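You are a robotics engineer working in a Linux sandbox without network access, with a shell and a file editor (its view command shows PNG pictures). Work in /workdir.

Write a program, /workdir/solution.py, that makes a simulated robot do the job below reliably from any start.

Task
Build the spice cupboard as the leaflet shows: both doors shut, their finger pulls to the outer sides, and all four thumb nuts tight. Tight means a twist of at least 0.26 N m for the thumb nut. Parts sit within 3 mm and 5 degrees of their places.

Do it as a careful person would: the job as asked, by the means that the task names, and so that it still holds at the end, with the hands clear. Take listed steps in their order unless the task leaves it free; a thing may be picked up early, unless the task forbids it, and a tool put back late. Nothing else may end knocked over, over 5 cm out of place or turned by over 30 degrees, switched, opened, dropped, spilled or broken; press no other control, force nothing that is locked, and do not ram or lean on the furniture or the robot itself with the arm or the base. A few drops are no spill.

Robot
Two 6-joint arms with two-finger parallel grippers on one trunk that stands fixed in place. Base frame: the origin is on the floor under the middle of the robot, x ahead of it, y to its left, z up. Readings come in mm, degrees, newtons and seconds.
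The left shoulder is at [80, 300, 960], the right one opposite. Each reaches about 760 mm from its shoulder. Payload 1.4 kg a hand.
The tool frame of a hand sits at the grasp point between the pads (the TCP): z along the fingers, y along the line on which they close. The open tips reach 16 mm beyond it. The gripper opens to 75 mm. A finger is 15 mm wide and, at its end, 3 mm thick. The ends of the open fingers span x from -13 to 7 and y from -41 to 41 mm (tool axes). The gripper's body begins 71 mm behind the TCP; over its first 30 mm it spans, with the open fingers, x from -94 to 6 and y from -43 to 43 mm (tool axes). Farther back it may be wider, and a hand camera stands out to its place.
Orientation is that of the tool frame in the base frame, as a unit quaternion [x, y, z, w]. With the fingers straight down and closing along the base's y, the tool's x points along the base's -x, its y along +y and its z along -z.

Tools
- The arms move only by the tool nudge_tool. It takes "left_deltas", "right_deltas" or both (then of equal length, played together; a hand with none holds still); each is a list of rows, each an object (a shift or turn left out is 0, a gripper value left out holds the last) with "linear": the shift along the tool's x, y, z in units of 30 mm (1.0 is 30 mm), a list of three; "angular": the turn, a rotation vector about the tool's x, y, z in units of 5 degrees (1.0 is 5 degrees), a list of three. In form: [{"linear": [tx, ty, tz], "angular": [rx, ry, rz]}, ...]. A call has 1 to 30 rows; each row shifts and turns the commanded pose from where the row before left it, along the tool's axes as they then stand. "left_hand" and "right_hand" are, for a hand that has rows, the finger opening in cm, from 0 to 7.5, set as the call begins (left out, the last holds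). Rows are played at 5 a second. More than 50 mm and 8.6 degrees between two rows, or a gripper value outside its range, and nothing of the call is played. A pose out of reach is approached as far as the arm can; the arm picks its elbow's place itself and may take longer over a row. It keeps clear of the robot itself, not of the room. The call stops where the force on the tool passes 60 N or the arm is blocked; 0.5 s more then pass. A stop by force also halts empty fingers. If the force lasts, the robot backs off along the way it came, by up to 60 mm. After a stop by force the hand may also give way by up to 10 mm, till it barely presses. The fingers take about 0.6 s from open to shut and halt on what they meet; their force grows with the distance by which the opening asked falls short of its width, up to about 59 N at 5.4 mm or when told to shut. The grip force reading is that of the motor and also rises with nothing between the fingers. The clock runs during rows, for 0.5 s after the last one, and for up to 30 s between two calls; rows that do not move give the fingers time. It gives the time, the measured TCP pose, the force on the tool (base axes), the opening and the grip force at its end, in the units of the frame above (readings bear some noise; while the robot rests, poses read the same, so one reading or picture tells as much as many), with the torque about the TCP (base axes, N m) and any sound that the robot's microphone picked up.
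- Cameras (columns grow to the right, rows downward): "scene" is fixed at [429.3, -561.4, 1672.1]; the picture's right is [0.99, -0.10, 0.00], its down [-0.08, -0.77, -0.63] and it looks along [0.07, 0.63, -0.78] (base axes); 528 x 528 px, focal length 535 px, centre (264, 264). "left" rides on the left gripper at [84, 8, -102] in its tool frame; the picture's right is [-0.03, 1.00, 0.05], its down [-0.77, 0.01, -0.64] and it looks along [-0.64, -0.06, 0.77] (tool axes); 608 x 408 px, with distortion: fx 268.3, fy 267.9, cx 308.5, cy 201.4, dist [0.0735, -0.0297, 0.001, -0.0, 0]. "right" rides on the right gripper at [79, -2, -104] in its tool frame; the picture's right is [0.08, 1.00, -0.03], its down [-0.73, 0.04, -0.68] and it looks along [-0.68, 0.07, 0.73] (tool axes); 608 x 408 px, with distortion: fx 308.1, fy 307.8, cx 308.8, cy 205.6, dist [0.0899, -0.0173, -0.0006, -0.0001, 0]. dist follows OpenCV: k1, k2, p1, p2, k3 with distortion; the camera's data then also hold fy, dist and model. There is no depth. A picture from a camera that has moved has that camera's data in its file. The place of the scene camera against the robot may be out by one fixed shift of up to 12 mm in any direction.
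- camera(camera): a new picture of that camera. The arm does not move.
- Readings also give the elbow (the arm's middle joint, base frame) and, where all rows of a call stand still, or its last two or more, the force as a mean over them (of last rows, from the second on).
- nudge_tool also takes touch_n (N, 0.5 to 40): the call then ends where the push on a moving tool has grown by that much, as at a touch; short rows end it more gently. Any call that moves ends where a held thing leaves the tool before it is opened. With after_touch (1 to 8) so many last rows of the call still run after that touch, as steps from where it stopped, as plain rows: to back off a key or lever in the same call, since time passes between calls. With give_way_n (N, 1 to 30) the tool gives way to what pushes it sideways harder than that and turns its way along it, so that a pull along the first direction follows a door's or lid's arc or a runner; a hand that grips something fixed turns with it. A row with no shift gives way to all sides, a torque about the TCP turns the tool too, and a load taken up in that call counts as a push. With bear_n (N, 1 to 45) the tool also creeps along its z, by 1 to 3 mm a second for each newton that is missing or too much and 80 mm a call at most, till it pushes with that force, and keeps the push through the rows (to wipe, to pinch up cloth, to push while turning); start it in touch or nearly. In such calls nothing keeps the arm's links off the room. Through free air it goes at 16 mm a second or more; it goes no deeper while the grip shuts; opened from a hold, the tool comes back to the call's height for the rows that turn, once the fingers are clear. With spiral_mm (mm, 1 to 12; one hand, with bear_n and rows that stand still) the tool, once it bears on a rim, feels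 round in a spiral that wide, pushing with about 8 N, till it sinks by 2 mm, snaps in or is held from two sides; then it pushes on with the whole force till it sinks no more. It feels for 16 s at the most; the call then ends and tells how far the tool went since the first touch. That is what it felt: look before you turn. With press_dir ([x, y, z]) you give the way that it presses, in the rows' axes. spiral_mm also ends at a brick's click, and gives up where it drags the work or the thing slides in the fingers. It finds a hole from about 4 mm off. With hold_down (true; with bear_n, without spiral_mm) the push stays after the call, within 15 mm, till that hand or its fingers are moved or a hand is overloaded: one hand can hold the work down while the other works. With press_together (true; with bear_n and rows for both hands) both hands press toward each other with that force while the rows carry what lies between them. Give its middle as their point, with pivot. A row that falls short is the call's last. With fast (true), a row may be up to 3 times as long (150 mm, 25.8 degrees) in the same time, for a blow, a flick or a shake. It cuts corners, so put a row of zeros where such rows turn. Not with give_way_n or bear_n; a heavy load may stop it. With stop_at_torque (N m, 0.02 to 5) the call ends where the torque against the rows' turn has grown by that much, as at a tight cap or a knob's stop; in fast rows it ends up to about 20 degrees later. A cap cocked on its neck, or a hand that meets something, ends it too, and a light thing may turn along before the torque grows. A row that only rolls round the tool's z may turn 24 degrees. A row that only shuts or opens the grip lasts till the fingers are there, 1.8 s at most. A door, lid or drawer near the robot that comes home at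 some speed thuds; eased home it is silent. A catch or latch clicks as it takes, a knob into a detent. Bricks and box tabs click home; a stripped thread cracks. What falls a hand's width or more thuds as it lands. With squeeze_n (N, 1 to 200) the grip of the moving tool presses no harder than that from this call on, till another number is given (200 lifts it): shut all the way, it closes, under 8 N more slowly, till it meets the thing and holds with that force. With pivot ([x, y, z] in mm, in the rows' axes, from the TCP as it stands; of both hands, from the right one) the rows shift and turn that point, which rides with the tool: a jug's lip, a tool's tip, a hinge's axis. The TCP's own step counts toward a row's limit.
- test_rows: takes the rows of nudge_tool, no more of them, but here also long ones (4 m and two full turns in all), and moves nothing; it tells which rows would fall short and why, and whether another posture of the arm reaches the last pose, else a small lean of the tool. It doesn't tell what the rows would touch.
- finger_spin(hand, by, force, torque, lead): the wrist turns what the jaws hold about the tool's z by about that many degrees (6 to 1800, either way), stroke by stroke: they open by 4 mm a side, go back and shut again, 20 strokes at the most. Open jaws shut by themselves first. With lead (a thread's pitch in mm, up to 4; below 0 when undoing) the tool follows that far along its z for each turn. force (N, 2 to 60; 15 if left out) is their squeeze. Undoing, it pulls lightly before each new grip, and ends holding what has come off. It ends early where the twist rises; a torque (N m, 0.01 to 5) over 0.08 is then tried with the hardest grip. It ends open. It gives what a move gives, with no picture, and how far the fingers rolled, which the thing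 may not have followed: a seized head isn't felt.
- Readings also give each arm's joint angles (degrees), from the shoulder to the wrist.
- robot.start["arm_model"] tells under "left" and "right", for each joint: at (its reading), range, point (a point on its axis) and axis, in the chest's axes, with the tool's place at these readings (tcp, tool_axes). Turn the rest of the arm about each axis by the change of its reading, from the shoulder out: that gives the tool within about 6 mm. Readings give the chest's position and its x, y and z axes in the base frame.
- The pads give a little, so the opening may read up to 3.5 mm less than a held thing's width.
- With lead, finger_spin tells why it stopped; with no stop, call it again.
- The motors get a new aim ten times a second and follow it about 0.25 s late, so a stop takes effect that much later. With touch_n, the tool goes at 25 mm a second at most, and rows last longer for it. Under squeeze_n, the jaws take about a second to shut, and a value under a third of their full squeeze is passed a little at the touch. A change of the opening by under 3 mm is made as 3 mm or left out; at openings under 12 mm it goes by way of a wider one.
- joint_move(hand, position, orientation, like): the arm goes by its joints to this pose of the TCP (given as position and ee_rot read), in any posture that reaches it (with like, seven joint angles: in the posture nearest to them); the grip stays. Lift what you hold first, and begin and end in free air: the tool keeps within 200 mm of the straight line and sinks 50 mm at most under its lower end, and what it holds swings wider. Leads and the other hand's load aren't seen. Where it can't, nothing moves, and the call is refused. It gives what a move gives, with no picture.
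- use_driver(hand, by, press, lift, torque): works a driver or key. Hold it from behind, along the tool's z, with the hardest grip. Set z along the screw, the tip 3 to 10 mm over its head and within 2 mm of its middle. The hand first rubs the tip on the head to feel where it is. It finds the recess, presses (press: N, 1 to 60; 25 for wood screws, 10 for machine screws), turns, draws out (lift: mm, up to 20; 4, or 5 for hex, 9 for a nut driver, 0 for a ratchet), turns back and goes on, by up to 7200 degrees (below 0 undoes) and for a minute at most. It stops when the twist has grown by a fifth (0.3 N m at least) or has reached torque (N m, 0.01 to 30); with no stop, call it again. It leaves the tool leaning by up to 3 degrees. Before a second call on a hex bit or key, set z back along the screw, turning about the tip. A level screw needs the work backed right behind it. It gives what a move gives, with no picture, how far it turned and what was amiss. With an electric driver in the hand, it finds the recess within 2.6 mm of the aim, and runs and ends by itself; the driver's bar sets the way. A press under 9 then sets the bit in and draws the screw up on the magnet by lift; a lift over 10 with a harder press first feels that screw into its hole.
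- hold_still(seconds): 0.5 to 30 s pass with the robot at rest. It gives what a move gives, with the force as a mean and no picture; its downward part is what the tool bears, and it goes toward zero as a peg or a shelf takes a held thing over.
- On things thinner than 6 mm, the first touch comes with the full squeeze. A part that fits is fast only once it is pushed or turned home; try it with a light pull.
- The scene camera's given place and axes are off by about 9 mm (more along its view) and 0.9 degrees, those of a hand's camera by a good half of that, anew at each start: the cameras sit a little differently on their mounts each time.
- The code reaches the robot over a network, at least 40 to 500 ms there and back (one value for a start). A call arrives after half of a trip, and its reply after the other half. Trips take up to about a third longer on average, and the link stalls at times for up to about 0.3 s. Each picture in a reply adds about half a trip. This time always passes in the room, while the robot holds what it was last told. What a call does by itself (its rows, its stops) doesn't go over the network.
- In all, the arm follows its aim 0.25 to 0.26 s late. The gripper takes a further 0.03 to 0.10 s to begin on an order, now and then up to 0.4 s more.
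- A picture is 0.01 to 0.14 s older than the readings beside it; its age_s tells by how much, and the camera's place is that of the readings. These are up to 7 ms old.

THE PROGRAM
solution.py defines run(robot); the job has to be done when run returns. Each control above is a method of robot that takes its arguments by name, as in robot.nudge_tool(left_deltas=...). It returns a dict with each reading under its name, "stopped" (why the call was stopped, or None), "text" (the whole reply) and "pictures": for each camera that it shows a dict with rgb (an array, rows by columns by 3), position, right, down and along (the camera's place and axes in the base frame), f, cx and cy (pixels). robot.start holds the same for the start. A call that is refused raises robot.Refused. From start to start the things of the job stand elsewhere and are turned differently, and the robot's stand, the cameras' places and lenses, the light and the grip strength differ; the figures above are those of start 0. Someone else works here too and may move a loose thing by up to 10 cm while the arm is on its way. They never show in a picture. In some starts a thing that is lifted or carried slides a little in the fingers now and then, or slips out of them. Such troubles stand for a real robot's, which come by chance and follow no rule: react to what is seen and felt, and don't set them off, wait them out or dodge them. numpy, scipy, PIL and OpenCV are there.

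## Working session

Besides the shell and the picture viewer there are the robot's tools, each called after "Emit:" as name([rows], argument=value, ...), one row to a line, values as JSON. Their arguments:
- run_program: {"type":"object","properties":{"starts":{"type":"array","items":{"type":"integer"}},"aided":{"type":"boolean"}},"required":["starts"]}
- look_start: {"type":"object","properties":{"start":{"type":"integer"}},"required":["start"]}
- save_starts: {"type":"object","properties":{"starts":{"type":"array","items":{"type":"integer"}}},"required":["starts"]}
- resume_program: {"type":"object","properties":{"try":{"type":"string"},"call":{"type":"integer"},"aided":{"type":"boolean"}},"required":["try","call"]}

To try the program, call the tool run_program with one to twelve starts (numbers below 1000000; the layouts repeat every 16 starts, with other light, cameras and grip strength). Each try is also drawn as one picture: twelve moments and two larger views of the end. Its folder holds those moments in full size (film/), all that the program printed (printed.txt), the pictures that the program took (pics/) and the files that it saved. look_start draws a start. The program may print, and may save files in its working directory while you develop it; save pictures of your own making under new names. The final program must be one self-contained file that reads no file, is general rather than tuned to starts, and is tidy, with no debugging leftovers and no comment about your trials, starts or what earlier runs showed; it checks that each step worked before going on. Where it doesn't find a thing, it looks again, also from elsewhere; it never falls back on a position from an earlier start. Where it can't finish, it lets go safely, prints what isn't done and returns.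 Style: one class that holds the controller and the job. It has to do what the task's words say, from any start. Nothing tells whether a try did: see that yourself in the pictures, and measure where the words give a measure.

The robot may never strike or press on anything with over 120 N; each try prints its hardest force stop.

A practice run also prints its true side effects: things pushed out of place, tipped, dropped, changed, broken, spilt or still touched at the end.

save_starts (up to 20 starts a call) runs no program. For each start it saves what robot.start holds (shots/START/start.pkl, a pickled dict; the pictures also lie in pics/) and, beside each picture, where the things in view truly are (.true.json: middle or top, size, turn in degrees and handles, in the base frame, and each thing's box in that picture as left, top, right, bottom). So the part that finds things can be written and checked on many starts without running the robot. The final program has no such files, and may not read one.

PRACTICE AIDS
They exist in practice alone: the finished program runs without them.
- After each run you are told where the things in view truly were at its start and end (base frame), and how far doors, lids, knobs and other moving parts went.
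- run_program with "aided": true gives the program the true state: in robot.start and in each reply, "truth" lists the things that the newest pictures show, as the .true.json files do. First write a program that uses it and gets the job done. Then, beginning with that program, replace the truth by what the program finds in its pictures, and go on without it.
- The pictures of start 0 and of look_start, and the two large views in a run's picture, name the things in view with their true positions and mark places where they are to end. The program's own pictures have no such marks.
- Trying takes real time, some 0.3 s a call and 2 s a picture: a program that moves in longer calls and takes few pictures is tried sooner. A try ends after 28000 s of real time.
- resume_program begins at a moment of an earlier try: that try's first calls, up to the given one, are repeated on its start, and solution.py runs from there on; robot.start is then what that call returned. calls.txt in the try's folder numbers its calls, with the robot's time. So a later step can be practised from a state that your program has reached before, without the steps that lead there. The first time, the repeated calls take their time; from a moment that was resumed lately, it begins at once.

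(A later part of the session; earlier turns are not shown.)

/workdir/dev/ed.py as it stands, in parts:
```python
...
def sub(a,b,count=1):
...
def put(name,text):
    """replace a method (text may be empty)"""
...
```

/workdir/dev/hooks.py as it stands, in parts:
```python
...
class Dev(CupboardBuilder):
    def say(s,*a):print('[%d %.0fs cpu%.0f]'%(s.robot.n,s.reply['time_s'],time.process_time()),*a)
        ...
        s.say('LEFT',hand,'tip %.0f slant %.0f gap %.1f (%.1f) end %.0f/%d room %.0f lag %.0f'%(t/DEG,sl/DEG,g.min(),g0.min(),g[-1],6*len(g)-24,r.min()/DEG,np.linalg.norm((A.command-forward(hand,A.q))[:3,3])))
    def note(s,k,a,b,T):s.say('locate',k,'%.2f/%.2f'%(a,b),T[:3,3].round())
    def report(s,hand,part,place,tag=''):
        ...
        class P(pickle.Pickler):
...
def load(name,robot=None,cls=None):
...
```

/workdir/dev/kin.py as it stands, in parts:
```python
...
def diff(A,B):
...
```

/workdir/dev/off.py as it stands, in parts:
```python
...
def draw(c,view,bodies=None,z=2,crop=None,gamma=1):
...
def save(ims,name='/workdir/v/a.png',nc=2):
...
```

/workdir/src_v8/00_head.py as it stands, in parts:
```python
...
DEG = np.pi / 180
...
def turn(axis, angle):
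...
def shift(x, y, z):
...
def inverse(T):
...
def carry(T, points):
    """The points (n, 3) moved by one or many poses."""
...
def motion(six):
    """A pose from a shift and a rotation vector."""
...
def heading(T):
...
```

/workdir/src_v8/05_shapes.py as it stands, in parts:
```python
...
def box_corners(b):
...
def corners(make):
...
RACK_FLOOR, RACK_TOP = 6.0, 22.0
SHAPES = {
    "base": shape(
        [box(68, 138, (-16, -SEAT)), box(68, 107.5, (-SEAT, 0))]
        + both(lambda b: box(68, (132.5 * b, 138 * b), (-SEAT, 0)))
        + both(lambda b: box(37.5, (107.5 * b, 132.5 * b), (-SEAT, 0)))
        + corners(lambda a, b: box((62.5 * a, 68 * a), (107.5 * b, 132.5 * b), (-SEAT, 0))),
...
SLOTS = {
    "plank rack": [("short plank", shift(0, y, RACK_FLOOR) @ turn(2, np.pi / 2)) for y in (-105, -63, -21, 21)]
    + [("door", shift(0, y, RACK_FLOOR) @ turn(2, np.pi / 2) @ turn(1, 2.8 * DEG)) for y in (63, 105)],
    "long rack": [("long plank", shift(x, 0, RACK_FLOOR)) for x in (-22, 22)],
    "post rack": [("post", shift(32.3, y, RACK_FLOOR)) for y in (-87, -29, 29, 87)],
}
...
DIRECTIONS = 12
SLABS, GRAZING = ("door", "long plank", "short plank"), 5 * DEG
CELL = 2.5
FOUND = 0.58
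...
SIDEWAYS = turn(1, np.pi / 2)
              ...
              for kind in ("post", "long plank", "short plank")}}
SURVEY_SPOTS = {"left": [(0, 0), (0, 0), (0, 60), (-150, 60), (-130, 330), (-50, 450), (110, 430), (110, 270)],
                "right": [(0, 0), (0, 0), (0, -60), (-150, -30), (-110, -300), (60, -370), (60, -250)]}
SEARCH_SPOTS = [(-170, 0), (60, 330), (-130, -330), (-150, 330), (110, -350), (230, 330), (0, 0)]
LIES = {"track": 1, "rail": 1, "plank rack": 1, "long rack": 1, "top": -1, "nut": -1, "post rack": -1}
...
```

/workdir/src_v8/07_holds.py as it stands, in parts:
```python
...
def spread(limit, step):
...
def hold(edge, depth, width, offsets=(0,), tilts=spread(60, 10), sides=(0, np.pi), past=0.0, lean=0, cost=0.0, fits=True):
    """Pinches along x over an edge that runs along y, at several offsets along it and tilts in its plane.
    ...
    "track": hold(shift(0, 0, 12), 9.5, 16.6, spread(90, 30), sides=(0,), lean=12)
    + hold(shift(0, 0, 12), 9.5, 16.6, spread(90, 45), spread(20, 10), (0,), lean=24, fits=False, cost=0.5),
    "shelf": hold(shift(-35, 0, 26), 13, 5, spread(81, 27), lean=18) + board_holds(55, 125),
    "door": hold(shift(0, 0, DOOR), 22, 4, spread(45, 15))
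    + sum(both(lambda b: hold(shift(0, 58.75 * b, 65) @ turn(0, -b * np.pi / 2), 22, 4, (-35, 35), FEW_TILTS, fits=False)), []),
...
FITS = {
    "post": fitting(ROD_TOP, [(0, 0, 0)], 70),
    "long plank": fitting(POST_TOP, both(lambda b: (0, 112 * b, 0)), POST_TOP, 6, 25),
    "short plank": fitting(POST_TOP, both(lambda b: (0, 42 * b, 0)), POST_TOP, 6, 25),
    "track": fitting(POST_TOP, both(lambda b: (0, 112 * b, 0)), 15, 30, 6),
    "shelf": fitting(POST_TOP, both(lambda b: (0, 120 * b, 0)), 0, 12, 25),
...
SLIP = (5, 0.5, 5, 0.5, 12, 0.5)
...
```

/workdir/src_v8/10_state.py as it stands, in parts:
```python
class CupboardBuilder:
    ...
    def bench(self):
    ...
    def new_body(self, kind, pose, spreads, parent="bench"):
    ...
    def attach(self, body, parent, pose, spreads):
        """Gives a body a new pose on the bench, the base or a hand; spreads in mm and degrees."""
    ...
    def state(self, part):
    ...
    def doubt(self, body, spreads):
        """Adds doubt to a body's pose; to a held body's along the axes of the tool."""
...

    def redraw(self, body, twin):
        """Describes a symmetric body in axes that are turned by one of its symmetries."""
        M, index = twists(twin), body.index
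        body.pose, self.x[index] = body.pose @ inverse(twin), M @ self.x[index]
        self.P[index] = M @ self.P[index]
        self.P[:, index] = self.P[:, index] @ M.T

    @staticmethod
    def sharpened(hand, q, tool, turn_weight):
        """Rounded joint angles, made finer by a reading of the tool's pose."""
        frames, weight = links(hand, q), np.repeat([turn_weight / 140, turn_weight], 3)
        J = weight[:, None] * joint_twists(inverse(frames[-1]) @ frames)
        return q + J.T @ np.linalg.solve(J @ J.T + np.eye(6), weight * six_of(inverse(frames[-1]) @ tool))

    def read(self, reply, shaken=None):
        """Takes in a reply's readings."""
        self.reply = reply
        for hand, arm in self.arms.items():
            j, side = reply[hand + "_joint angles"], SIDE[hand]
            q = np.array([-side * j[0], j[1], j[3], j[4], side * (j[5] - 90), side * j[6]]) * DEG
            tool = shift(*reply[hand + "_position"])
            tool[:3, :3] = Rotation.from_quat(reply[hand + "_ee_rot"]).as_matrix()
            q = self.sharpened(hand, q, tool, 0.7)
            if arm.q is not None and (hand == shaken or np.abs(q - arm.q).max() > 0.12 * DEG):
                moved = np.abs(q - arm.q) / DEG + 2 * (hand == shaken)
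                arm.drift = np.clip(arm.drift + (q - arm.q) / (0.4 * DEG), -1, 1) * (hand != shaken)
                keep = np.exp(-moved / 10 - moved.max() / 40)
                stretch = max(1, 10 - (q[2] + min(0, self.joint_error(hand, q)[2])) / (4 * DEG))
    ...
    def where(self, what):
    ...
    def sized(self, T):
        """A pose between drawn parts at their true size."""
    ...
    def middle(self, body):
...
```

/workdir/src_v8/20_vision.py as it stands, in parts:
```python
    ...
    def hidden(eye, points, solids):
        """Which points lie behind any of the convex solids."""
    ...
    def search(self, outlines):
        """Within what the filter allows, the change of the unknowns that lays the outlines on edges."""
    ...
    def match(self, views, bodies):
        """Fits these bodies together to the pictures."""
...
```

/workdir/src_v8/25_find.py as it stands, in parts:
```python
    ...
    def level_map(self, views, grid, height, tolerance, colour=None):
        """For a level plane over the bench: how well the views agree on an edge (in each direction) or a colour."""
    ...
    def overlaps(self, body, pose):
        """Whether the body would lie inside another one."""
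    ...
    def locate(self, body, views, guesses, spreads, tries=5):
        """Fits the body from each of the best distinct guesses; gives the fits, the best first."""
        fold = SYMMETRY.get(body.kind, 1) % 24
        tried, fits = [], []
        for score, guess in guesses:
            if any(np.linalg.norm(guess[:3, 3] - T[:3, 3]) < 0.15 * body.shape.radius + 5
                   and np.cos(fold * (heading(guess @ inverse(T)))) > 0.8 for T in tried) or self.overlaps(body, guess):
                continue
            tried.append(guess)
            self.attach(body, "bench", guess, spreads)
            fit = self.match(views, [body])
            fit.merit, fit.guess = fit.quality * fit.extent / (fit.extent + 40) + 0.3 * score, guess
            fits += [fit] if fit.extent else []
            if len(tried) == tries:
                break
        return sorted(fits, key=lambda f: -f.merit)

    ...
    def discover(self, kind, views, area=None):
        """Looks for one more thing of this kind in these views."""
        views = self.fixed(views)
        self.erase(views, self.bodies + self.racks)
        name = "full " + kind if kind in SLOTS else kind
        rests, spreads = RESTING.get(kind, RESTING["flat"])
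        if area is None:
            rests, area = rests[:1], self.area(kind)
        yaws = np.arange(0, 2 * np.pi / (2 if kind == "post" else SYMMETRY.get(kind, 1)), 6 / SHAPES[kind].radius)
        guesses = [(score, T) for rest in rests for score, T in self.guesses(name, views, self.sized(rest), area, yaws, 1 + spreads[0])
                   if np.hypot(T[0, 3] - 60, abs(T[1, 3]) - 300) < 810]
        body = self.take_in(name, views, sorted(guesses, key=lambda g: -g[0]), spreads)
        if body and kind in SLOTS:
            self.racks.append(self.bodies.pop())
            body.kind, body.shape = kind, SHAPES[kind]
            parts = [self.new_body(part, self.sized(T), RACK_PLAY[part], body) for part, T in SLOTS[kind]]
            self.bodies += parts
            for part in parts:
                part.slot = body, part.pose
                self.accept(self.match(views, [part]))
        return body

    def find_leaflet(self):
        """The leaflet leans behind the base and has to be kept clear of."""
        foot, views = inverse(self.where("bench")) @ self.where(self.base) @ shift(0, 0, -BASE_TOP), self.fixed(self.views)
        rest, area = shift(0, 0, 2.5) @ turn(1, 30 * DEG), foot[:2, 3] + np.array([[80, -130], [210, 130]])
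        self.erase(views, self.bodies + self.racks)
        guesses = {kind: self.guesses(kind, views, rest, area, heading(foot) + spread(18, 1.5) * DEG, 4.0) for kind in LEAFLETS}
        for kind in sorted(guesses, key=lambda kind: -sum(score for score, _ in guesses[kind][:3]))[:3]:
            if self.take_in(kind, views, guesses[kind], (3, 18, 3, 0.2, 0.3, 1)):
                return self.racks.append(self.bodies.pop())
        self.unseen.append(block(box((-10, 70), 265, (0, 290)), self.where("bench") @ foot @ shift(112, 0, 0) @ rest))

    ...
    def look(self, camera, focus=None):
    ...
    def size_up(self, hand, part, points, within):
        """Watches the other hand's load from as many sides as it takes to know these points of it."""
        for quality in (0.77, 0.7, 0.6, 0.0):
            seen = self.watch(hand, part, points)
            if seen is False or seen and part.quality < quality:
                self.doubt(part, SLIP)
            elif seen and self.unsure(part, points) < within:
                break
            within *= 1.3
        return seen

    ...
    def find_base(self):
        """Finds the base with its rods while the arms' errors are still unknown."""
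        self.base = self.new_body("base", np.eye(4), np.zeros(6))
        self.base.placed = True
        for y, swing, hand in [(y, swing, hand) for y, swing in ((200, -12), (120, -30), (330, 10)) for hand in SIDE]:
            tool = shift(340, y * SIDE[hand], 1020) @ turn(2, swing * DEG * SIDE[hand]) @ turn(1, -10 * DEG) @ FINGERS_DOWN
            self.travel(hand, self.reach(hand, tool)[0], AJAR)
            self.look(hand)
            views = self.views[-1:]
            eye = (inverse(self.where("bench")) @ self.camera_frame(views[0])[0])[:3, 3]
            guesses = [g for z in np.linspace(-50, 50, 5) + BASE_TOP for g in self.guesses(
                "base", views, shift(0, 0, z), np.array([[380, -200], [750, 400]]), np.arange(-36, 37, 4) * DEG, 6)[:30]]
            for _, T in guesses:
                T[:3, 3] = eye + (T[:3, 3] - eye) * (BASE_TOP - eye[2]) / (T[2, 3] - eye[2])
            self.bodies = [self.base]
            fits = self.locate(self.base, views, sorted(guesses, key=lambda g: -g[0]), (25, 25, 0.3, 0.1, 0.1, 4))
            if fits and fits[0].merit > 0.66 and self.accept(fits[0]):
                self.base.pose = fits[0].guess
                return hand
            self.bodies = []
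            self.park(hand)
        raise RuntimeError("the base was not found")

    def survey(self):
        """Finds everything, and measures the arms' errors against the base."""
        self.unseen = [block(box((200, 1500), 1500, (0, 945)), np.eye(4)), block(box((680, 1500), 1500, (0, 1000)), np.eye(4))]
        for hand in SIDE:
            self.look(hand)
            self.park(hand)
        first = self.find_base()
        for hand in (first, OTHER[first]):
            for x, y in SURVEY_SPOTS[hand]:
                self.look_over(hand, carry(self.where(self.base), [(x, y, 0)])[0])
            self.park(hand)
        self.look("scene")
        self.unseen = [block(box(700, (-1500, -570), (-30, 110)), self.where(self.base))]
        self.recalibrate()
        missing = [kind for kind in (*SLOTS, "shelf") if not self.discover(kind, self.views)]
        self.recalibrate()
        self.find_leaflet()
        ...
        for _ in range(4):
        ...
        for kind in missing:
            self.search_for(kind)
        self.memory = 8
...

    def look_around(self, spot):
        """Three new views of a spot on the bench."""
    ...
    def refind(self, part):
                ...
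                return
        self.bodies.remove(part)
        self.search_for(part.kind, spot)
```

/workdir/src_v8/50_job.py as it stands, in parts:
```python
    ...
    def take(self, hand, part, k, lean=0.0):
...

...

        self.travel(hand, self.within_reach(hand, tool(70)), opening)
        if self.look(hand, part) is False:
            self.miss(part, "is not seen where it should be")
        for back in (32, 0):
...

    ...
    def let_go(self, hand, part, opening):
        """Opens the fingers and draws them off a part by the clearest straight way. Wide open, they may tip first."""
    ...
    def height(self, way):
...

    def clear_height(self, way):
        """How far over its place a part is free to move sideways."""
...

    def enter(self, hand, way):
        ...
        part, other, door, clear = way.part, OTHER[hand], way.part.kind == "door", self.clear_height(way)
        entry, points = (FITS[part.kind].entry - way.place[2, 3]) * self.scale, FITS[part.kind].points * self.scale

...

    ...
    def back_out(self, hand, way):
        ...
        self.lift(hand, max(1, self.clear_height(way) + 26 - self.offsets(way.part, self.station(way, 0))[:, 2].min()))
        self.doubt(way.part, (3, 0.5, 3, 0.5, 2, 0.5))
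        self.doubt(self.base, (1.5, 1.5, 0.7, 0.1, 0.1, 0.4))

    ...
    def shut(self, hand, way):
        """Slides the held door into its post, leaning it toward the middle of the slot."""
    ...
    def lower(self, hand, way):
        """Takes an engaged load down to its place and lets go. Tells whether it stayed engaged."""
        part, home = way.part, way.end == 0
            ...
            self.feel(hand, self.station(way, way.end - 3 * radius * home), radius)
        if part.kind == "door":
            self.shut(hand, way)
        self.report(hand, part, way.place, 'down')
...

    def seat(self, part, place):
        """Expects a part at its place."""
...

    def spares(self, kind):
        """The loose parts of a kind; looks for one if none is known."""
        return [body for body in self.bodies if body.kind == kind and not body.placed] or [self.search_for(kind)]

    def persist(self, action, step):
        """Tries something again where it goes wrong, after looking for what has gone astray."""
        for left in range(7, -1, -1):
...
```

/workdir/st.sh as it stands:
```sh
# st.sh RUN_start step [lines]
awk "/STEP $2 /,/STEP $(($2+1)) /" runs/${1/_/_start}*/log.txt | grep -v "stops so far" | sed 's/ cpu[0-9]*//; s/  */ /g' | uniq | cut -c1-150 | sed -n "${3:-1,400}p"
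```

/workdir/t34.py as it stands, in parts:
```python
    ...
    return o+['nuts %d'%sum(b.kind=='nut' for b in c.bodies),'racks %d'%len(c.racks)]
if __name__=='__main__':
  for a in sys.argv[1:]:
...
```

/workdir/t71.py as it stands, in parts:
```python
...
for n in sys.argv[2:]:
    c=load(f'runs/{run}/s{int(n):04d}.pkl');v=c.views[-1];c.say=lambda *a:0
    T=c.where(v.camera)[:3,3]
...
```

View /workdir/v/a.png

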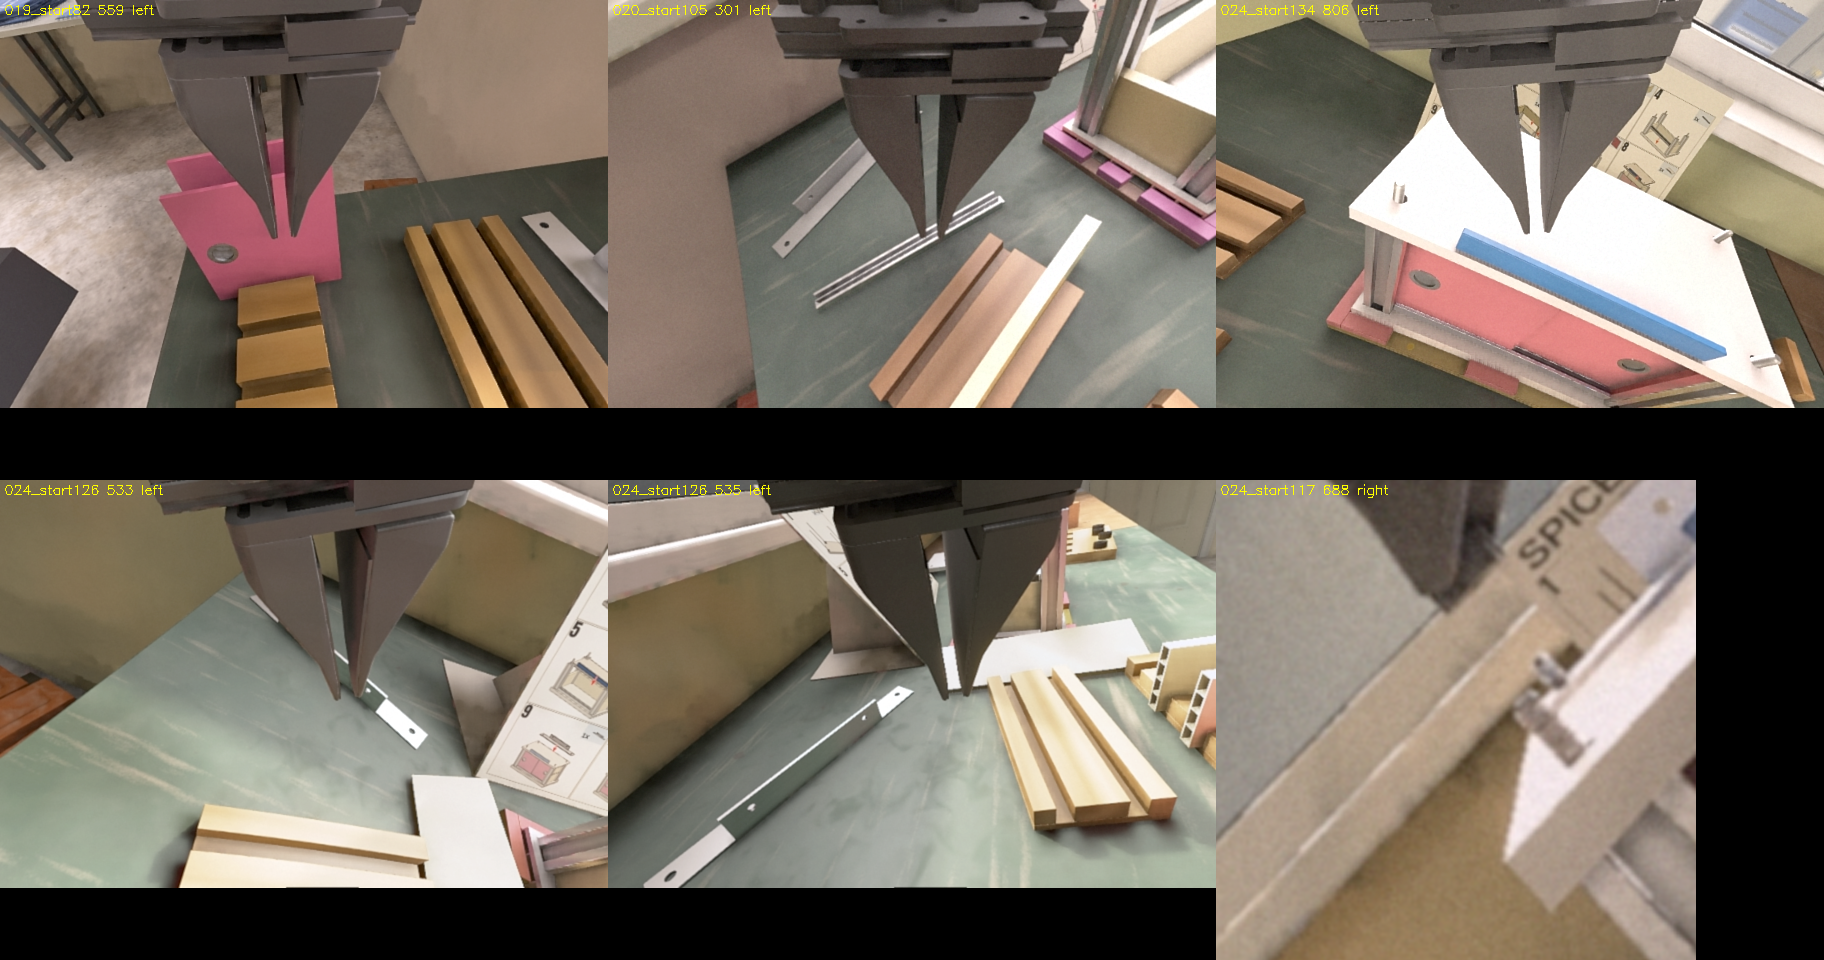

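```bash
cd /workdir && python - <<'E'
import re,glob,collections,numpy as np
h=collections.defaultdict(list);a=collections.defaultdict(list)
for f in sorted(glob.glob('runs/02[0-4]*/log.txt')):
    last=None
    for l in open(f):
        m=re.search(r'STEP \d+ (.*)',l)
        if m:kind=m[1].strip()
        m=re.search(r'HEIGHT ([-\d.e]+) ([-\d.e]+)',l)
        if m:last=(float(m[1])-float(m[2]),float(m[2]))
        m=re.search(r'ASTRAY ([-\d.e]+)',l)
        if m:a[kind].append(float(m[1]))
        if 'REPORT down' in l and last and last[1]==0:h[kind].append((round(last[0],1),f[6:8]+'_'+f[14:-8]))
for k,v in h.items():v.sort();print(k,len(v),v[:3],v[len(v)//2][0],v[-4:],'astray',np.sort(a[k])[-4:].round(1))
E
for s in 125 129 136 137 143; do grep "TWIST\|NOTE tight" runs/024_start$s/log.txt | awk '/TWIST/{printf "%d:%d ",-$6,$NF*100} /NOTE/{print "| "$6}' | sed -n '1p;$p'; done;  sh st.sh 024_117 16 | grep "ENTRY\|HEIGHT\|ASTRAY\|heard" | head
```

```text
post 128 [(-0.5, '20_100'), (-0.5, '22_113'), (-0.4, '22_123')] 0.5 [(1.6, '20_96'), (1.6, '24_129'), (2.1, '21_120'), (3.3, '20_97')] astray [ 2.9  3.   3.4 13.8]
track 14 [(-0.1, '22_123'), (-0.0, '20_106'), (0.1, '20_100')] 0.4 [(1.2, '20_98'), (1.4, '23_118'), (1.6, '24_137'), (2.2, '24_134')] astray [2.5 2.6 2.7 3. ]
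shelf 30 [(-0.3, '20_98'), (-0.1, '22_123'), (0.1, '24_137')] 0.8 [(1.4, '23_118'), (1.7, '24_134'), (1.8, '24_136'), (2.3, '23_128')] astray [13.  13.2 14.8 26.9]
short plank 27 [(-0.3, '23_124'), (-0.2, '23_127'), (0.0, '22_112')] 0.4 [(1.1, '22_114'), (1.2, '20_100'), (1.5, '22_113'), (1.8, '22_120')] astray [2.3 2.3 2.5 2.6]
door 55 [(-0.4, '23_135'), (-0.2, '22_113'), (-0.2, '22_123')] 0.5 [(1.2, '22_123'), (1.2, '23_122'), (1.6, '24_136'), (2.5, '24_129')] astray [1.5 1.5 1.6 1.7]
top 27 [(0.8, '23_132'), (0.8, '24_129'), (1.0, '22_113')] 1.5 [(2.3, '24_134'), (2.6, '22_123'), (2.8, '22_120'), (2.9, '23_124')] astray [2.4 2.4 2.5 2.7]
rail 26 [(0.3, '23_131'), (0.4, '24_137'), (0.4, '24_143')] 1.3 [(2.6, '20_100'), (2.6, '22_120'), (4.2, '24_129'), (14.8, '24_134')] astray [1.9 1.9 2.  3.3]
nut 95 [(-4.1, '24_117'), (-2.6, '23_121'), (-1.6, '24_137')] 0.0 [(1.7, '20_100'), (1.7, '20_106'), (1.9, '23_118'), (2.1, '23_118')] astray [1.7 1.8 1.9 2.9]
long plank 13 [(-0.4, '24_136'), (-0.0, '24_117'), (0.0, '24_126')] 0.5 [(0.8, '24_137'), (1.0, '24_143'), (1.2, '23_121'), (1.4, '22_120')] astray [3.2 3.8 8.6 9. ]
1:40 3:37 5:44 8:48 10:44 12:57 | 6.3
1:45 3:63 | 6.7
1:37 3:30 6:1 7:34 10:67 | 5.7
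1:31 3:30 5:76 | 6.0
1:3 3:37 5:23 8:30 10:33 12:37 14:61 | 5.2
1:33 3:35 5:70 | 5.5
1:38 4:31 6:25 8:22 10:30 13:32 15:39 18:32 20:38 22:52 25:43 27:48 29:77 | 6.3
1:59 | 6.7
2:9 4:18 6:9 8:15 10:19 13:25 15:30 18:42 20:37 22:41 24:40 27:41 29:71 | 5.5
1:17 3:22 5:29 8:56 | 5.9
[879 2009s] REPORT ENTRY 0 8.3 nut [-0.5 -3.02 0.18 -0.33 -0.16 -0.53] F [0.1, 0.7, 0.8] open 24.3
[885 2019s] REPORT ENTRY 1 9.6 nut [-1.25 -2.61 -1.11 -0.17 -0.14 -0.38] F [0.5, 0.1, 0.3] open 24.3
[886 2023s] ASTRAY 2.8582696074901164
[886 2023s] HEIGHT -4.142289939599604 0.0
 ! 888 None ['heard: thud']
[979 2183s] REPORT ENTRY 0 7.0 nut [-0.39 0.1 1.47 0.07 -0.09 -0.35] F [-2.1, -0.1, 0.1] open 24.0
[980 2187s] ASTRAY 0.32463094237538553
[980 2187s] HEIGHT 1.41284441163148 0.0
```

```bash
cd /workdir && cat dev/ed.py && sed -n 1,48p src/10_state.py && grep -n "guesses(\|take_in(\|RESTING\|discover(" t*.py dev/*.py | cut -c1-100 | head
```

```text
import glob
def sub(a,b,count=1):
    hits=[(p,open(p).read()) for p in sorted(glob.glob('/workdir/src/*.py'))]
    n=sum(s.count(a) for p,s in hits)
    assert n==count,(n,a)
    for p,s in hits:
        if a in s:open(p,'w').write(s.replace(a,b))
def put(name,text):
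    """replace a method (text may be empty)"""
    import re
    for p in sorted(glob.glob('/workdir/src/*.py')):
        s=open(p).read();m=re.search(r'(    @\w+\n)?    def %s\(.*?(?=\n    def |\n    @|\n    # ---|\n\ndef |\Z)'%name,s,re.S)
        if m:
            open(p,'w').write(s[:m.start()]+(text.strip('\n')+'\n'+s[m.end():] if text else s[m.end()+1:]));return
    raise KeyError(name)


class CupboardBuilder:
    """The controller and the job."""

    def __init__(self, robot):
        self.robot = robot
        self.rng = np.random.default_rng(0)
        self.x, self.P = np.zeros(0), np.zeros((0, 0))
        self.size, self.level = self.unknowns([0.04, 10])
        self.scene = self.unknowns([12, 12, 14] + [0.9 * DEG] * 3)
        self.glare = {camera: self.unknowns([0.15])[0] for camera in ("scene", *SIDE)}
        self.arms, self.lenses, self.holds, self.base, self.bench_edges, self.memory = {}, {}, {}, None, None, 26
        self.bodies, self.racks, self.views, self.unseen, self.strays = [], [], [], [], []
        self.troubles = RuntimeError, ValueError, IndexError, robot.Refused
        self.steps = [Record(kind=kind, place=place, part=None, turns=0.0, done=False) for kind, place in STEPS]
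        for hand in SIDE:
            errors = self.unknowns(np.r_[WOBBLE, OFFSET, 0.3 * SAG, 0.4 * PLAY, TRIM])
            self.x[errors[12:24]] = np.r_[SAG, PLAY]
            self.arms[hand] = Record(
                errors=errors, wobble=errors[:6], mount=self.unknowns([3.5, 3.5, 8] + [0.35 * DEG] * 3),
                fingers=[self.new_body(side + " finger", np.eye(4), [0.15, 0.1, 0.15, 0, 0, 0], hand) for side in SIDE],
                q=None, drift=np.zeros(6), load=None, firm=False, ahead=[])
        self.read(robot.start)
        for hand, arm in self.arms.items():
            arm.command = forward(hand, arm.q)
            arm.camera = inverse(arm.command) @ self.given_pose(robot.start["pictures"][hand])
            for x, z in ((250, 760), (450, 760), (350, 960)):
                self.trust(hand, shift(x, shoulder(hand)[1], z) @ FINGERS_DOWN)
        self.first_doubt = self.P.copy()

    # ------------------------------------------------------------ what is known

    def unknowns(self, spreads):
        """Adds unknowns to the filter and returns their indices."""
        first = len(self.x)
        self.x = np.r_[self.x, np.zeros(len(spreads))]
        self.P = np.pad(self.P, (0, len(spreads)))
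        index = np.arange(first, len(self.x))
        self.loosen(index, spreads)
        return index

    def loosen(self, index, spreads, keep=1.0):
        """Keeps this share of some unknowns and adds fresh doubt to them."""
        keep = np.broadcast_to(keep, len(index))
        self.x[index] *= keep
        self.P[index] *= keep[:, None]
        self.P[:, index] *= keep
t12.py:17:            G=sorted(sum([c.guesses('base',[v],shift(0,0,26+dz),np.array([[380,-150],[750,
t13.py:10:        if c.bodies[-1].kind!='nut':G=c.guesses(name,V,shift(0,0,z*c.scale),np.array([[150
t21.py:11:    if kind=='leaflet':b=c.discover("leaflet", c.views, c.area((80, 230), 140), [turn(1, 3
t54.py:5:G=c.guesses('nut',views,c.sized(shift(0,0,22)),c.area(*REGIONS['nut']),[0.],2.5)
dev/built.py:376:RESTING = {"flat": ([np.eye(4)], (2, 4, 0.7, 0.3, 0.3, 1.5)), "top": (shift(0, 0, (
dev/built.py:973:    def guesses(self, kind, views, rest, area, yaws, tolerance=3.0):
dev/built.py:1043:    def take_in(self, kind, views, guesses, spreads, tries=4):
dev/built.py:1067:    def discover(self, kind, views, area=None):
dev/built.py:1072:        rests, spreads = RESTING.get(kind, RESTING["flat"])
dev/built.py:1076:        guesses = [(score, T) for rest in rests for score, T in self.guesses(name,
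```

```bash
cd /workdir && cat > e1.py <<'E'
import sys;sys.path.insert(0,'dev')
from ed import *
put('guesses','''
    def template(self, kind, rest):
        """Points on the edges and the coloured patch that a part shows from above: place, direction and colour."""
        form = SHAPES[kind]
        size = self.scale ** form.scaled
        points, along = carry(rest, form.edges[:, :3] * size), form.edges[:, 3:6] @ rest[:3, :3].T
        solids, steep = form.solids * (1, 1, 1, size) @ inverse(rest) + (0, 0, 0, 0.25), np.abs(along[:, 2]) > 0.5
        upper = np.bincount(form.labels, steep)[form.labels] == 0
        for eye in corners(lambda a, b: np.array([700 * a, 700 * b, 2000])):
            upper &= ~self.hidden(eye, points, solids)
        reach = np.cumsum(form.edges[:, 6] * upper)
        n = int(np.clip(reach[-1] / 6, 24, 100))
        chosen = np.searchsorted(reach, (np.arange(n) + 0.5) / n * reach[-1])
        points, angles, colours = points[chosen], np.arctan2(along[chosen, 1], along[chosen, 0]), [None] * n
        if form.colour:
            name, end = form.colour
            patch = carry(rest, np.linspace(end, np.multiply(end, (1, -1, 1)), 10) * size)
            return np.r_[points, patch], np.r_[angles, np.zeros(10)], colours + [name] * 10
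        return points, angles, colours

    def guesses(self, kind, views, rests, area, yaws, tolerance=3.0):
        """Likely poses of a part that rests on the bench in one of these ways; the best first."""
        templates = [self.template(kind, rest) for rest in rests]
        pad = 2 + int(max(np.linalg.norm(points[:, :2], axis=1).max() for points, _, _ in templates) / CELL)
        inner = (np.diff(area, axis=0)[0] / CELL).astype(int)
        grid = (np.indices((inner + 2 * pad + 4) // 4 * 4) - pad) * CELL + area[0][:, None, None]
        maps, found = {}, []
        for rest, (points, angles, colours) in zip(rests, templates):
            keys, n = [(round(z / 5), colour) for z, colour in zip(points[:, 2], colours)], colours.count(None)
            for key, z in zip(keys, points[:, 2]):
                if key not in maps:
                    maps[key] = self.level_map(views, grid, z, tolerance, key[1])
            for yaw in yaws:
                score, cells = np.zeros(inner, np.float32), np.round(carry(turn(2, yaw), points) / CELL).astype(int) + pad
                for key, (i, j, _), k in zip(keys, cells, np.round((angles + yaw) * DIRECTIONS / np.pi).astype(int)):
                    score += maps[key][k % len(maps[key]), i:i + inner[0], j:j + inner[1]]
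                peaks = (score == cv2.dilate(score, np.ones((7, 7)))) & (score > max(0.07 * n, 0.5 * score.max()))
                found += [(score[i, j] / n, i, j, yaw, rest) for i, j in np.argwhere(peaks)]
            found = sorted(found, key=lambda guess: -guess[0])[:2000]
        return [(score, shift(*area[0] + (CELL * i, CELL * j), 0) @ turn(2, yaw) @ rest) for score, i, j, yaw, rest in found]
''')
sub('''guesses = {kind: self.guesses(kind, views, rest, area,''','''guesses = {kind: self.guesses(kind, views, [rest], area,''')
sub('''"base", views, shift(0, 0, z), np''','''"base", views, [shift(0, 0, z)], np''')
sub('''                   and np.cos(fold * (heading(guess @ inverse(T)))) > 0.8 for T in tried) or self.overlaps(body, guess):''',
'''                   and np.cos(fold * heading(guess @ inverse(T))) > 0.8 and guess[2, :3] @ T[2, :3] > 0.9 for T in tried):
                continue
            if self.overlaps(body, guess):''')
put('take_in','''
    def take_in(self, kind, views, leads):
        """Adds a thing to what is known, if the views, each by itself, bear out a guess. Earlier leads count more."""
        body = self.new_body(kind, np.eye(4), np.zeros(6))
        self.bodies.append(body)
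        best = Record(merit=FOUND, pose=None)
        for rank, (guesses, spreads) in enumerate(leads):
            for fit in self.locate(body, views, guesses, spreads, 4 + 6 * rank)[:2 + rank]:
                self.attach(body, "bench", fit.guess @ motion(fit.x[body.index]), np.minimum(spreads, (1.2, 1.2, 1.2, 0.5, 0.5, 0.4)))
                merit = self.merit([e.view for e in sorted(fit.outlines, key=lambda e: -e.length.sum())[:6]], body)
                self.note(kind, fit.merit, merit, body.pose)
                option = Record(merit=(merit + fit.merit) / 2 - 0.06 * rank, pose=body.pose, spreads=spreads)
                best = max(best, option, key=lambda f: f.merit)
        if best.pose is None:
            self.bodies.remove(body)
            self.x, self.P = self.x[:-6], self.P[:-6, :-6]
            return None
        self.attach(body, "bench", best.pose, np.multiply(best.spreads, 0.5))
        return body

    def merit(self, views, body):
        """How much of a body's outline is found, where each view is fitted by itself."""
        fits = [self.match([view], [body]) for view in views]
        return sum(fit.quality * fit.extent for fit in fits) / (100 + sum(fit.extent for fit in fits))
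''')
sub('self.take_in(kind, views, guesses[kind], (3, 18, 3, 0.2, 0.3, 1))','self.take_in(kind, views, [(guesses[kind], (3, 18, 3, 0.2, 0.3, 1))])')
sub('''    def discover(self, kind, views, area=None):
        """Looks for one more thing of this kind in these views."""''','''    @staticmethod
    def fallen(kind):
        """The ways in which a part may lie after a fall, also on other things, and how exact such a guess is."""
        form, rests = SHAPES[kind], []
        sides = np.ptp(form.bounds, axis=0)
        for roll, (rise, lift) in itertools.product(ROLLS[kind], PROPS):
            if abs(rise) < 0.4 * sides[1]:
                T = turn(0, rise / sides[1]) @ turn(1, roll * DEG) @ shift(*-form.middle)
                rests.append(shift(0, 0, lift - carry(T, box_corners(form.bounds))[:, 2].min()) @ T)
        return rests, np.r_[3, 3, 3, np.minimum(6, 400 / np.sqrt(sides @ sides - sides ** 2))]

    def discover(self, kind, views, area=None):
        """Looks for one more thing of this kind in these views; within a given area, however it lies."""''')
sub('''        if area is None:
            rests, area = rests[:1], self.area(kind)
''','''        if area is None:
            ways, area = [(rests[:1], spreads)], self.area(kind)
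        else:
            ways = [(rests, spreads)] + ([self.fallen(kind)] if kind in ROLLS else [])
''')
sub('''        guesses = [(score, T) for rest in rests for score, T in self.guesses(name, views, self.sized(rest), area, yaws, 1 + spreads[0])
                   if np.hypot(T[0, 3] - 60, abs(T[1, 3]) - 300) < 810]
        body = self.take_in(name, views, sorted(guesses, key=lambda g: -g[0]), spreads)
''','''        leads = [([(score, T) for score, T in self.guesses(name, views, self.sized(rests), area, yaws, 1 + spreads[0])
                   if np.hypot(T[0, 3] - 60, abs(T[1, 3]) - 300) < 810], spreads) for rests, spreads in ways]
        body = self.take_in(name, views, leads)
''')
sub('''SURVEY_SPOTS = {''','''# A fallen part may lie rolled over by so many degrees, and with one end or both on something so high.
ROLLS = {"track": (0, 90, -90, 180), "rail": (0, 90), "post": (90, 83, 76, 68, -83, -76, -68),
         "door": (90, 83, 76, 68, 30, 15, -15, -30, -68, -76, -83), **dict.fromkeys(("shelf", "top"), (0, 8, 16, -8, -16)),
         **dict.fromkeys(("long plank", "short plank"), (90, 77, 62, 45, 25, -25, -45, -62, -77))}
PROPS = [(0, 11), (0, RACK_TOP), (18, 16), (-18, 16)] + [(rise, 0) for rise in range(-42, 43, 14)]
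SURVEY_SPOTS = {''')
E
python e1.py && python build.py dev && cat > t73.py <<'E'
"""t73.py RUN kind ids(3)... : replay discover on saved views"""
import sys;sys.path.insert(0,'dev')
from hooks import *
def views_of(run,ids):
    cs=[load(f'runs/{run}/s{int(n):04d}.pkl') for n in ids];c=cs[-1];c.views=[k.views[-1] for k in cs];return c
if __name__=='__main__':
    run=sys.argv[1].replace('_','_start');kind=sys.argv[2];spot=np.array(eval(sys.argv[3]),float);ims=[]
    for ids in sys.argv[4:]:
        c=views_of(run,ids.split(','));c.bodies=[b for b in c.bodies if not(b.kind==kind and c.state(b)=='loose')]
        c.note=lambda k,a,b,T:print('  %.2f/%.2f'%(a,b),carry(T,[SHAPES[k].middle])[0].round(),T[2,:3].round(2),end='')
        t=time.time();b=c.discover(kind,c.views,spot+np.array([[-210],[210]]));print('\n',ids,'%.0fs'%(time.time()-t),b and (c.middle(b).round(),c.where(b)[2,:3].round(2)))
        ims.append(np.ascontiguousarray(draw(c,c.views[-1],[b] if b else [],z=1,crop=[],gamma=.8)))
    save(ims,nc=3)
E
python t73.py 024_130 shelf 370,90 393,395,397 445,447,449 629,631,633 439,441,443; python t73.py 024_126 "long plank" 450,500 196,198,200 202,204,206 531,533,535 543,545,547 557,559,561
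```

```text
undefined set()
  0.36/0.37 [352.  96.  13.] [0. 0. 1.]  0.35/0.37 [356. 104.  14.] [-0.  0.  1.]  1.00/0.89 [376. 110.  34.] [-0.06 -0.15  0.99]  0.68/0.63 [399. 123.  36.] [-0.05 -0.13  0.99]  0.64/0.58 [354.  98.  29.] [-0.05 -0.15  0.99]
 393,395,397 9s (array([376., 110., 773.]), array([-0.06, -0.15,  0.99]))
  0.43/0.45 [356.  98.  13.] [-0.  0.  1.]  0.42/0.46 [329.  83.  13.] [-0.  0.  1.]  0.99/0.93 [376. 110.  33.] [-0.06 -0.15  0.99]  0.72/0.65 [347.  94.  28.] [-0.04 -0.15  0.99]  0.66/0.63 [396. 122.  39.] [-0.12 -0.16  0.98]
 445,447,449 9s (array([376., 110., 772.]), array([-0.06, -0.15,  0.99]))
  0.29/0.25 [357.  97.  13.] [-0. -0.  1.]  0.27/0.26 [325.  81.  12.] [0. 0. 1.]  0.95/0.85 [375. 110.  33.] [-0.06 -0.15  0.99]  0.66/0.61 [397. 122.  37.] [-0.06 -0.15  0.99]  0.63/0.61 [351.  96.  29.] [-0.06 -0.14  0.99]
 629,631,633 9s (array([375., 110., 772.]), array([-0.06, -0.15,  0.99]))
  0.29/0.27 [419.   3.  13.] [-0. -0.  1.]  0.28/0.31 [338.  98.  13.] [ 0. -0.  1.]  1.03/0.94 [375. 110.  33.] [-0.07 -0.15  0.99]  0.86/0.79 [352.  97.  29.] [-0.07 -0.15  0.99]  0.79/0.77 [423. 137.  41.] [-0.07 -0.14  0.99]
 439,441,443 8s (array([375., 110., 772.]), array([-0.07, -0.15,  0.99]))
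  0.57/0.81 [483. 571.   9.] [-1.    0.01 -0.01]  0.49/0.68 [509. 544.   8.] [-1.    0.02 -0.01]  1.05/0.91 [478. 569.  16.] [-1.    0.05 -0.08]  0.87/0.79 [452. 594.  18.] [-1.    0.06 -0.08]  0.81/0.88 [477. 566.  18.] [0.99 0.08 0.09]
 196,198,200 6s (array([477., 569., 753.]), array([-1.  ,  0.05, -0.08]))
  0.53/0.83 [480. 570.  12.] [-1.    0.01 -0.02]  0.44/0.59 [522. 526.   9.] [-1.  0. -0.]  0.98/0.86 [478. 569.  15.] [-1.    0.05 -0.07]  0.95/0.85 [477. 568.  15.] [1.   0.05 0.07]  0.87/0.77 [463. 584.  16.] [-1.    0.05 -0.06]
 202,204,206 6s (array([478., 569., 752.]), array([-1.  ,  0.05, -0.07]))
  0.44/0.48 [617. 440.   6.] [-1.    0.01  0.01]  0.39/0.36 [471. 724.   6.] [-1.   -0.02  0.  ]  0.50/0.42 [345. 708.  30.] [0.39 0.02 0.92]  0.49/0.39 [320. 701.  31.] [ 0.38 -0.01  0.92]  0.49/0.45 [657. 571.  54.] [0.77 0.03 0.63]
 531,533,535 5s None
  0.61/0.47 [621. 436.   7.] [-1.   -0.02 -0.01]  0.32/0.26 [658. 686.   5.] [-1. -0.  0.]  1.03/0.91 [425. 419.  17.] [ 0.9  -0.01  0.43]  0.83/0.70 [448. 430.  18.] [ 0.86 -0.02  0.51]  0.72/0.70 [408. 415.  25.] [ 0.9  -0.12  0.43]
 543,545,547 6s (array([425., 419., 753.]), array([ 0.9 , -0.01,  0.43]))
  0.36/0.39 [479. 731.   1.] [-1.   -0.01 -0.01]  0.35/0.32 [655. 695.   5.] [-1.   -0.01  0.  ]  0.91/0.83 [425. 419.  17.] [0.9  0.   0.44]  0.68/0.51 [655. 686.  41.] [0.92 0.01 0.39]  0.58/0.47 [586. 673.  32.] [-0.77 -0.04  0.64]
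 557,559,561 6s (array([425., 419., 753.]), array([0.9 , 0.  , 0.44]))
```

```bash
cd /workdir && cat > e2.py <<'E'
import sys;sys.path.insert(0,'dev')
from ed import *
put('search_for','''
    def confirm(self, part):
        """Looks at a find from three more sides, and forgets it unless they bear it out."""
        merit = self.merit(self.look_around(self.middle(part)), part)
        self.say('CONFIRM', part.kind, '%.2f' % merit)
        if merit < (0.7 if part.kind in (*SLABS, "shelf", "top") else 0.55):
            self.bodies.remove(part)
        return part in self.bodies

    def search_for(self, kind):
        """Looks for a thing from new places: first where it was lost, then all over the bench."""
        spots = carry(self.where(self.base), [(x, y, 0) for x, y in sorted(SEARCH_SPOTS, key=lambda p: -p[1] * LIES.get(kind, 0))])
        for spot in self.lost_at.get(kind, []) * 2 + [self.area(kind).mean(0)] * (kind == "nut") + list(spots):
            body = self.discover(kind, self.look_around(spot), spot[:2] + np.array([[-210], [210]]))
            if body and (kind in SLOTS or self.confirm(body)):
                return body
        raise RuntimeError(f"no {kind} was found")
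''')
sub('''        self.search_for(part.kind, spot)''','''        self.lost_at[part.kind] = [spot]
        self.search_for(part.kind)''')
sub('''self.arms, self.lenses, self.holds, self.base, self.bench_edges, self.memory = {}, {}, {}, None, None, 26''',
'''self.arms, self.lenses, self.holds, self.lost_at = {}, {}, {}, {}
        self.base, self.bench_edges, self.memory = None, None, 26''')
put('spares','''
    def spares(self, kind):
        """The parts of a kind that are to be used next, a fallen one first; looks for one if none is known."""
        parts = [body for body in self.bodies if body.kind == kind and not body.placed]
        return [part for part in parts if self.state(part) != "racked"] or parts or [self.search_for(kind)]
''')
sub('''            if seen is False or seen and part.quality < quality:
                self.doubt(part, SLIP)''','''            if seen is False or seen and part.quality < quality:
                self.suspect_slip(part, SLIP)''')
sub('''        self.doubt(way.part, (3, 0.5, 3, 0.5, 2, 0.5))''','''        self.suspect_slip(way.part, (3, 0.5, 3, 0.5, 2, 0.5))''')
sub('''    def redraw(self, body, twin):''','''    def suspect_slip(self, part, spreads):
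        """Doubts how a load sits in the fingers. A nut has no room to go far from where it was gripped."""
        if part.kind == "nut":
            self.attach(part, part.parent, part.pose, np.zeros(6))
        self.doubt(part, (1.5, 0.4, 1.5, 0.7, 6, 0.7) if part.kind == "nut" else spreads)

    def redraw(self, body, twin):''')
sub('''        if part.kind == "door":
            self.shut(hand, way)''','''        if not (part.placed or -3.3 < self.height(way) < max(way.end + 5, self.entry_height(way) - 9)):
            self.say('NOTE stuck %.0f' % self.height(way))
            return False
        if part.kind == "door":
            self.shut(hand, way)''')
sub('''"""Takes an engaged load down to its place and lets go. Tells whether it stayed engaged."""''','''"""Takes an engaged load down to its place and lets go, unless it strays, jams or meets no seat."""''')
sub('''    def clear_height(self, way):''','''    def entry_height(self, way):
        """How far over its place a part engages."""
        return (FITS[way.part.kind].entry - way.place[2, 3]) * self.scale

    def clear_height(self, way):''')
sub('''        entry, points = (FITS[part.kind].entry - way.place[2, 3]) * self.scale, FITS''','''        entry, points = self.entry_height(way), FITS''')
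sub('''            if self.look(hand, part) is False:
                self.let_go(hand, part, opening)''','''            seen = self.look(hand, part)
            if seen is False or seen and back and self.state(part) == "loose" and part.quality < 0.55:
                self.let_go(hand, part, opening)''')
sub('''spread(20, 10), (0,), lean=24, fits=False, cost=0.5),''','''spread(20, 10), (0,), lean=24, fits=False, cost=0.5)
    + hold(shift(8.3, 0, 6) @ SIDEWAYS, 13, 12, (-60, 60), spread(30, 15), (0,), lean=18, fits=False, cost=3.0)
    + hold(turn(1, np.pi), 9.5, 16.6, (-60, 60), spread(30, 15), (0,), lean=18, fits=False, cost=3.0),''')
E
python e2.py && python build.py dev && python t73.py 020_105 track 500,377 297,299,301; python t73.py 024_134 rail 620,20 802,804,806 845,847,849; grep -h "locate track" runs/024_start125/log.txt runs/024_start143/log.txt | awk -F'[][ ]' '$2>50' | cut -c1-80; sed -n 1,30p t34.py
```

```text
undefined set()
  0.89/0.80 [499. 377.   7.] [-0.01  0.01  1.  ]  0.81/0.73 [501. 351.   7.] [-0.01  0.    1.  ]  0.93/0.82 [499. 377.   6.] [-0.05  0.01  1.  ]  0.89/0.85 [506. 350.   1.] [ 0.94  0.02 -0.33]  0.88/0.76 [500. 377.   5.] [ 0.02  0.02 -1.  ]
 297,299,301 3s (array([499., 377., 742.]), array([-0.01,  0.01,  1.  ]))
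  0.44/0.41 [685. 137.  14.] [ 0. -0.  1.]  0.39/0.38 [494. -19.  13.] [ 0. -0.  1.]  0.73/0.63 [499. -43.  15.] [-0.97 -0.    0.23]  0.65/0.61 [495. -21.  27.] [-0.97 -0.11  0.23]  0.60/0.60 [495.  13.  17.] [-0.97 -0.    0.23]
 802,804,806 4s (array([500., -43., 741.]), array([-0.97, -0.  ,  0.23]))
  0.45/0.45 [ 696. -189.   14.] [0.01 0.   1.  ]  0.37/0.35 [ 699. -203.   14.] [ 0. -0.  1.]  0.68/0.64 [827. -98.  39.] [-0.98  0.09 -0.19]  0.64/0.55 [826. -58.  38.] [-0.98  0.07 -0.18]  0.50/0.46 [812. -77.  40.] [-0.98 -0.01  0.22]
 845,847,849 3s (array([827., -98., 766.]), array([-0.98,  0.09, -0.19]))
[308 733s cpu115] locate track 0.94/0.83 [572. 398.   0.]
[308 733s cpu115] locate track 0.84/0.74 [568. 420.   0.]
[314 806s cpu115] locate track 0.96/0.87 [512. 427.  -2.]
[314 806s cpu115] locate track 0.90/0.81 [515. 409.  -2.]
[320 817s cpu118] locate track 0.86/0.78 [511. 426.  -1.]
[320 817s cpu118] locate track 0.82/0.74 [508. 445.  -1.]
"""survey replay vs truth; saves worlds v/w{n}.pkl"""
import sys;sys.path.insert(0,'dev')
from replay import *
TR=pickle.load(open('v/truths.pkl','rb'))
RUNS={0:'011_start48',1:'011_start49',2:'010_start50',3:'016_start51',4:'020_start100',5:'011_start53',6:'016_start54',7:'010_start55',8:'017_start56',9:'017_start57',10:'017_start58',11:'017_start59',12:'016_start60',13:'016_start61',14:'017_start62',15:'017_start63'}
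def check(c,n):
    o=[]
    for t in TR[n]:
        k=KIND.get(t['name'])
        if not k:continue
        d=[c.middle(b)-t['centre'] for b in c.bodies if b.kind==k]
        d=min(d,key=np.linalg.norm) if d else None
        if d is None:o.append(k+':none')
        elif np.linalg.norm(d)>3:o.append(k[:5]+str(d.round().astype(int).tolist()).replace(' ',''))
    foot=c.where(c.base)@shift(0,0,-BASE_TOP)
    o+=[(r.kind,*(inverse(foot)@c.where(r))[:3,3].round().astype(int).tolist()) for r in c.racks if r.kind in LEAFLETS]+['%.3f'%c.scale]
    return o+['nuts %d'%sum(b.kind=='nut' for b in c.bodies),'racks %d'%len(c.racks)]
if __name__=='__main__':
  for a in sys.argv[1:]:
    n=int(a.split('_')[-1])%16;run=a.replace('_','_start') if '_' in a else RUNS[n]
    t=time.process_time()
    try:c=plain(resurvey(run))
    except Exception as e:print(n,'FAIL',repr(e));continue
    '_' in a or c.dump(f'v/w{n}.pkl',26);print(a,'%.0fs'%(time.process_time()-t),*check(c,n),flush=True)
```

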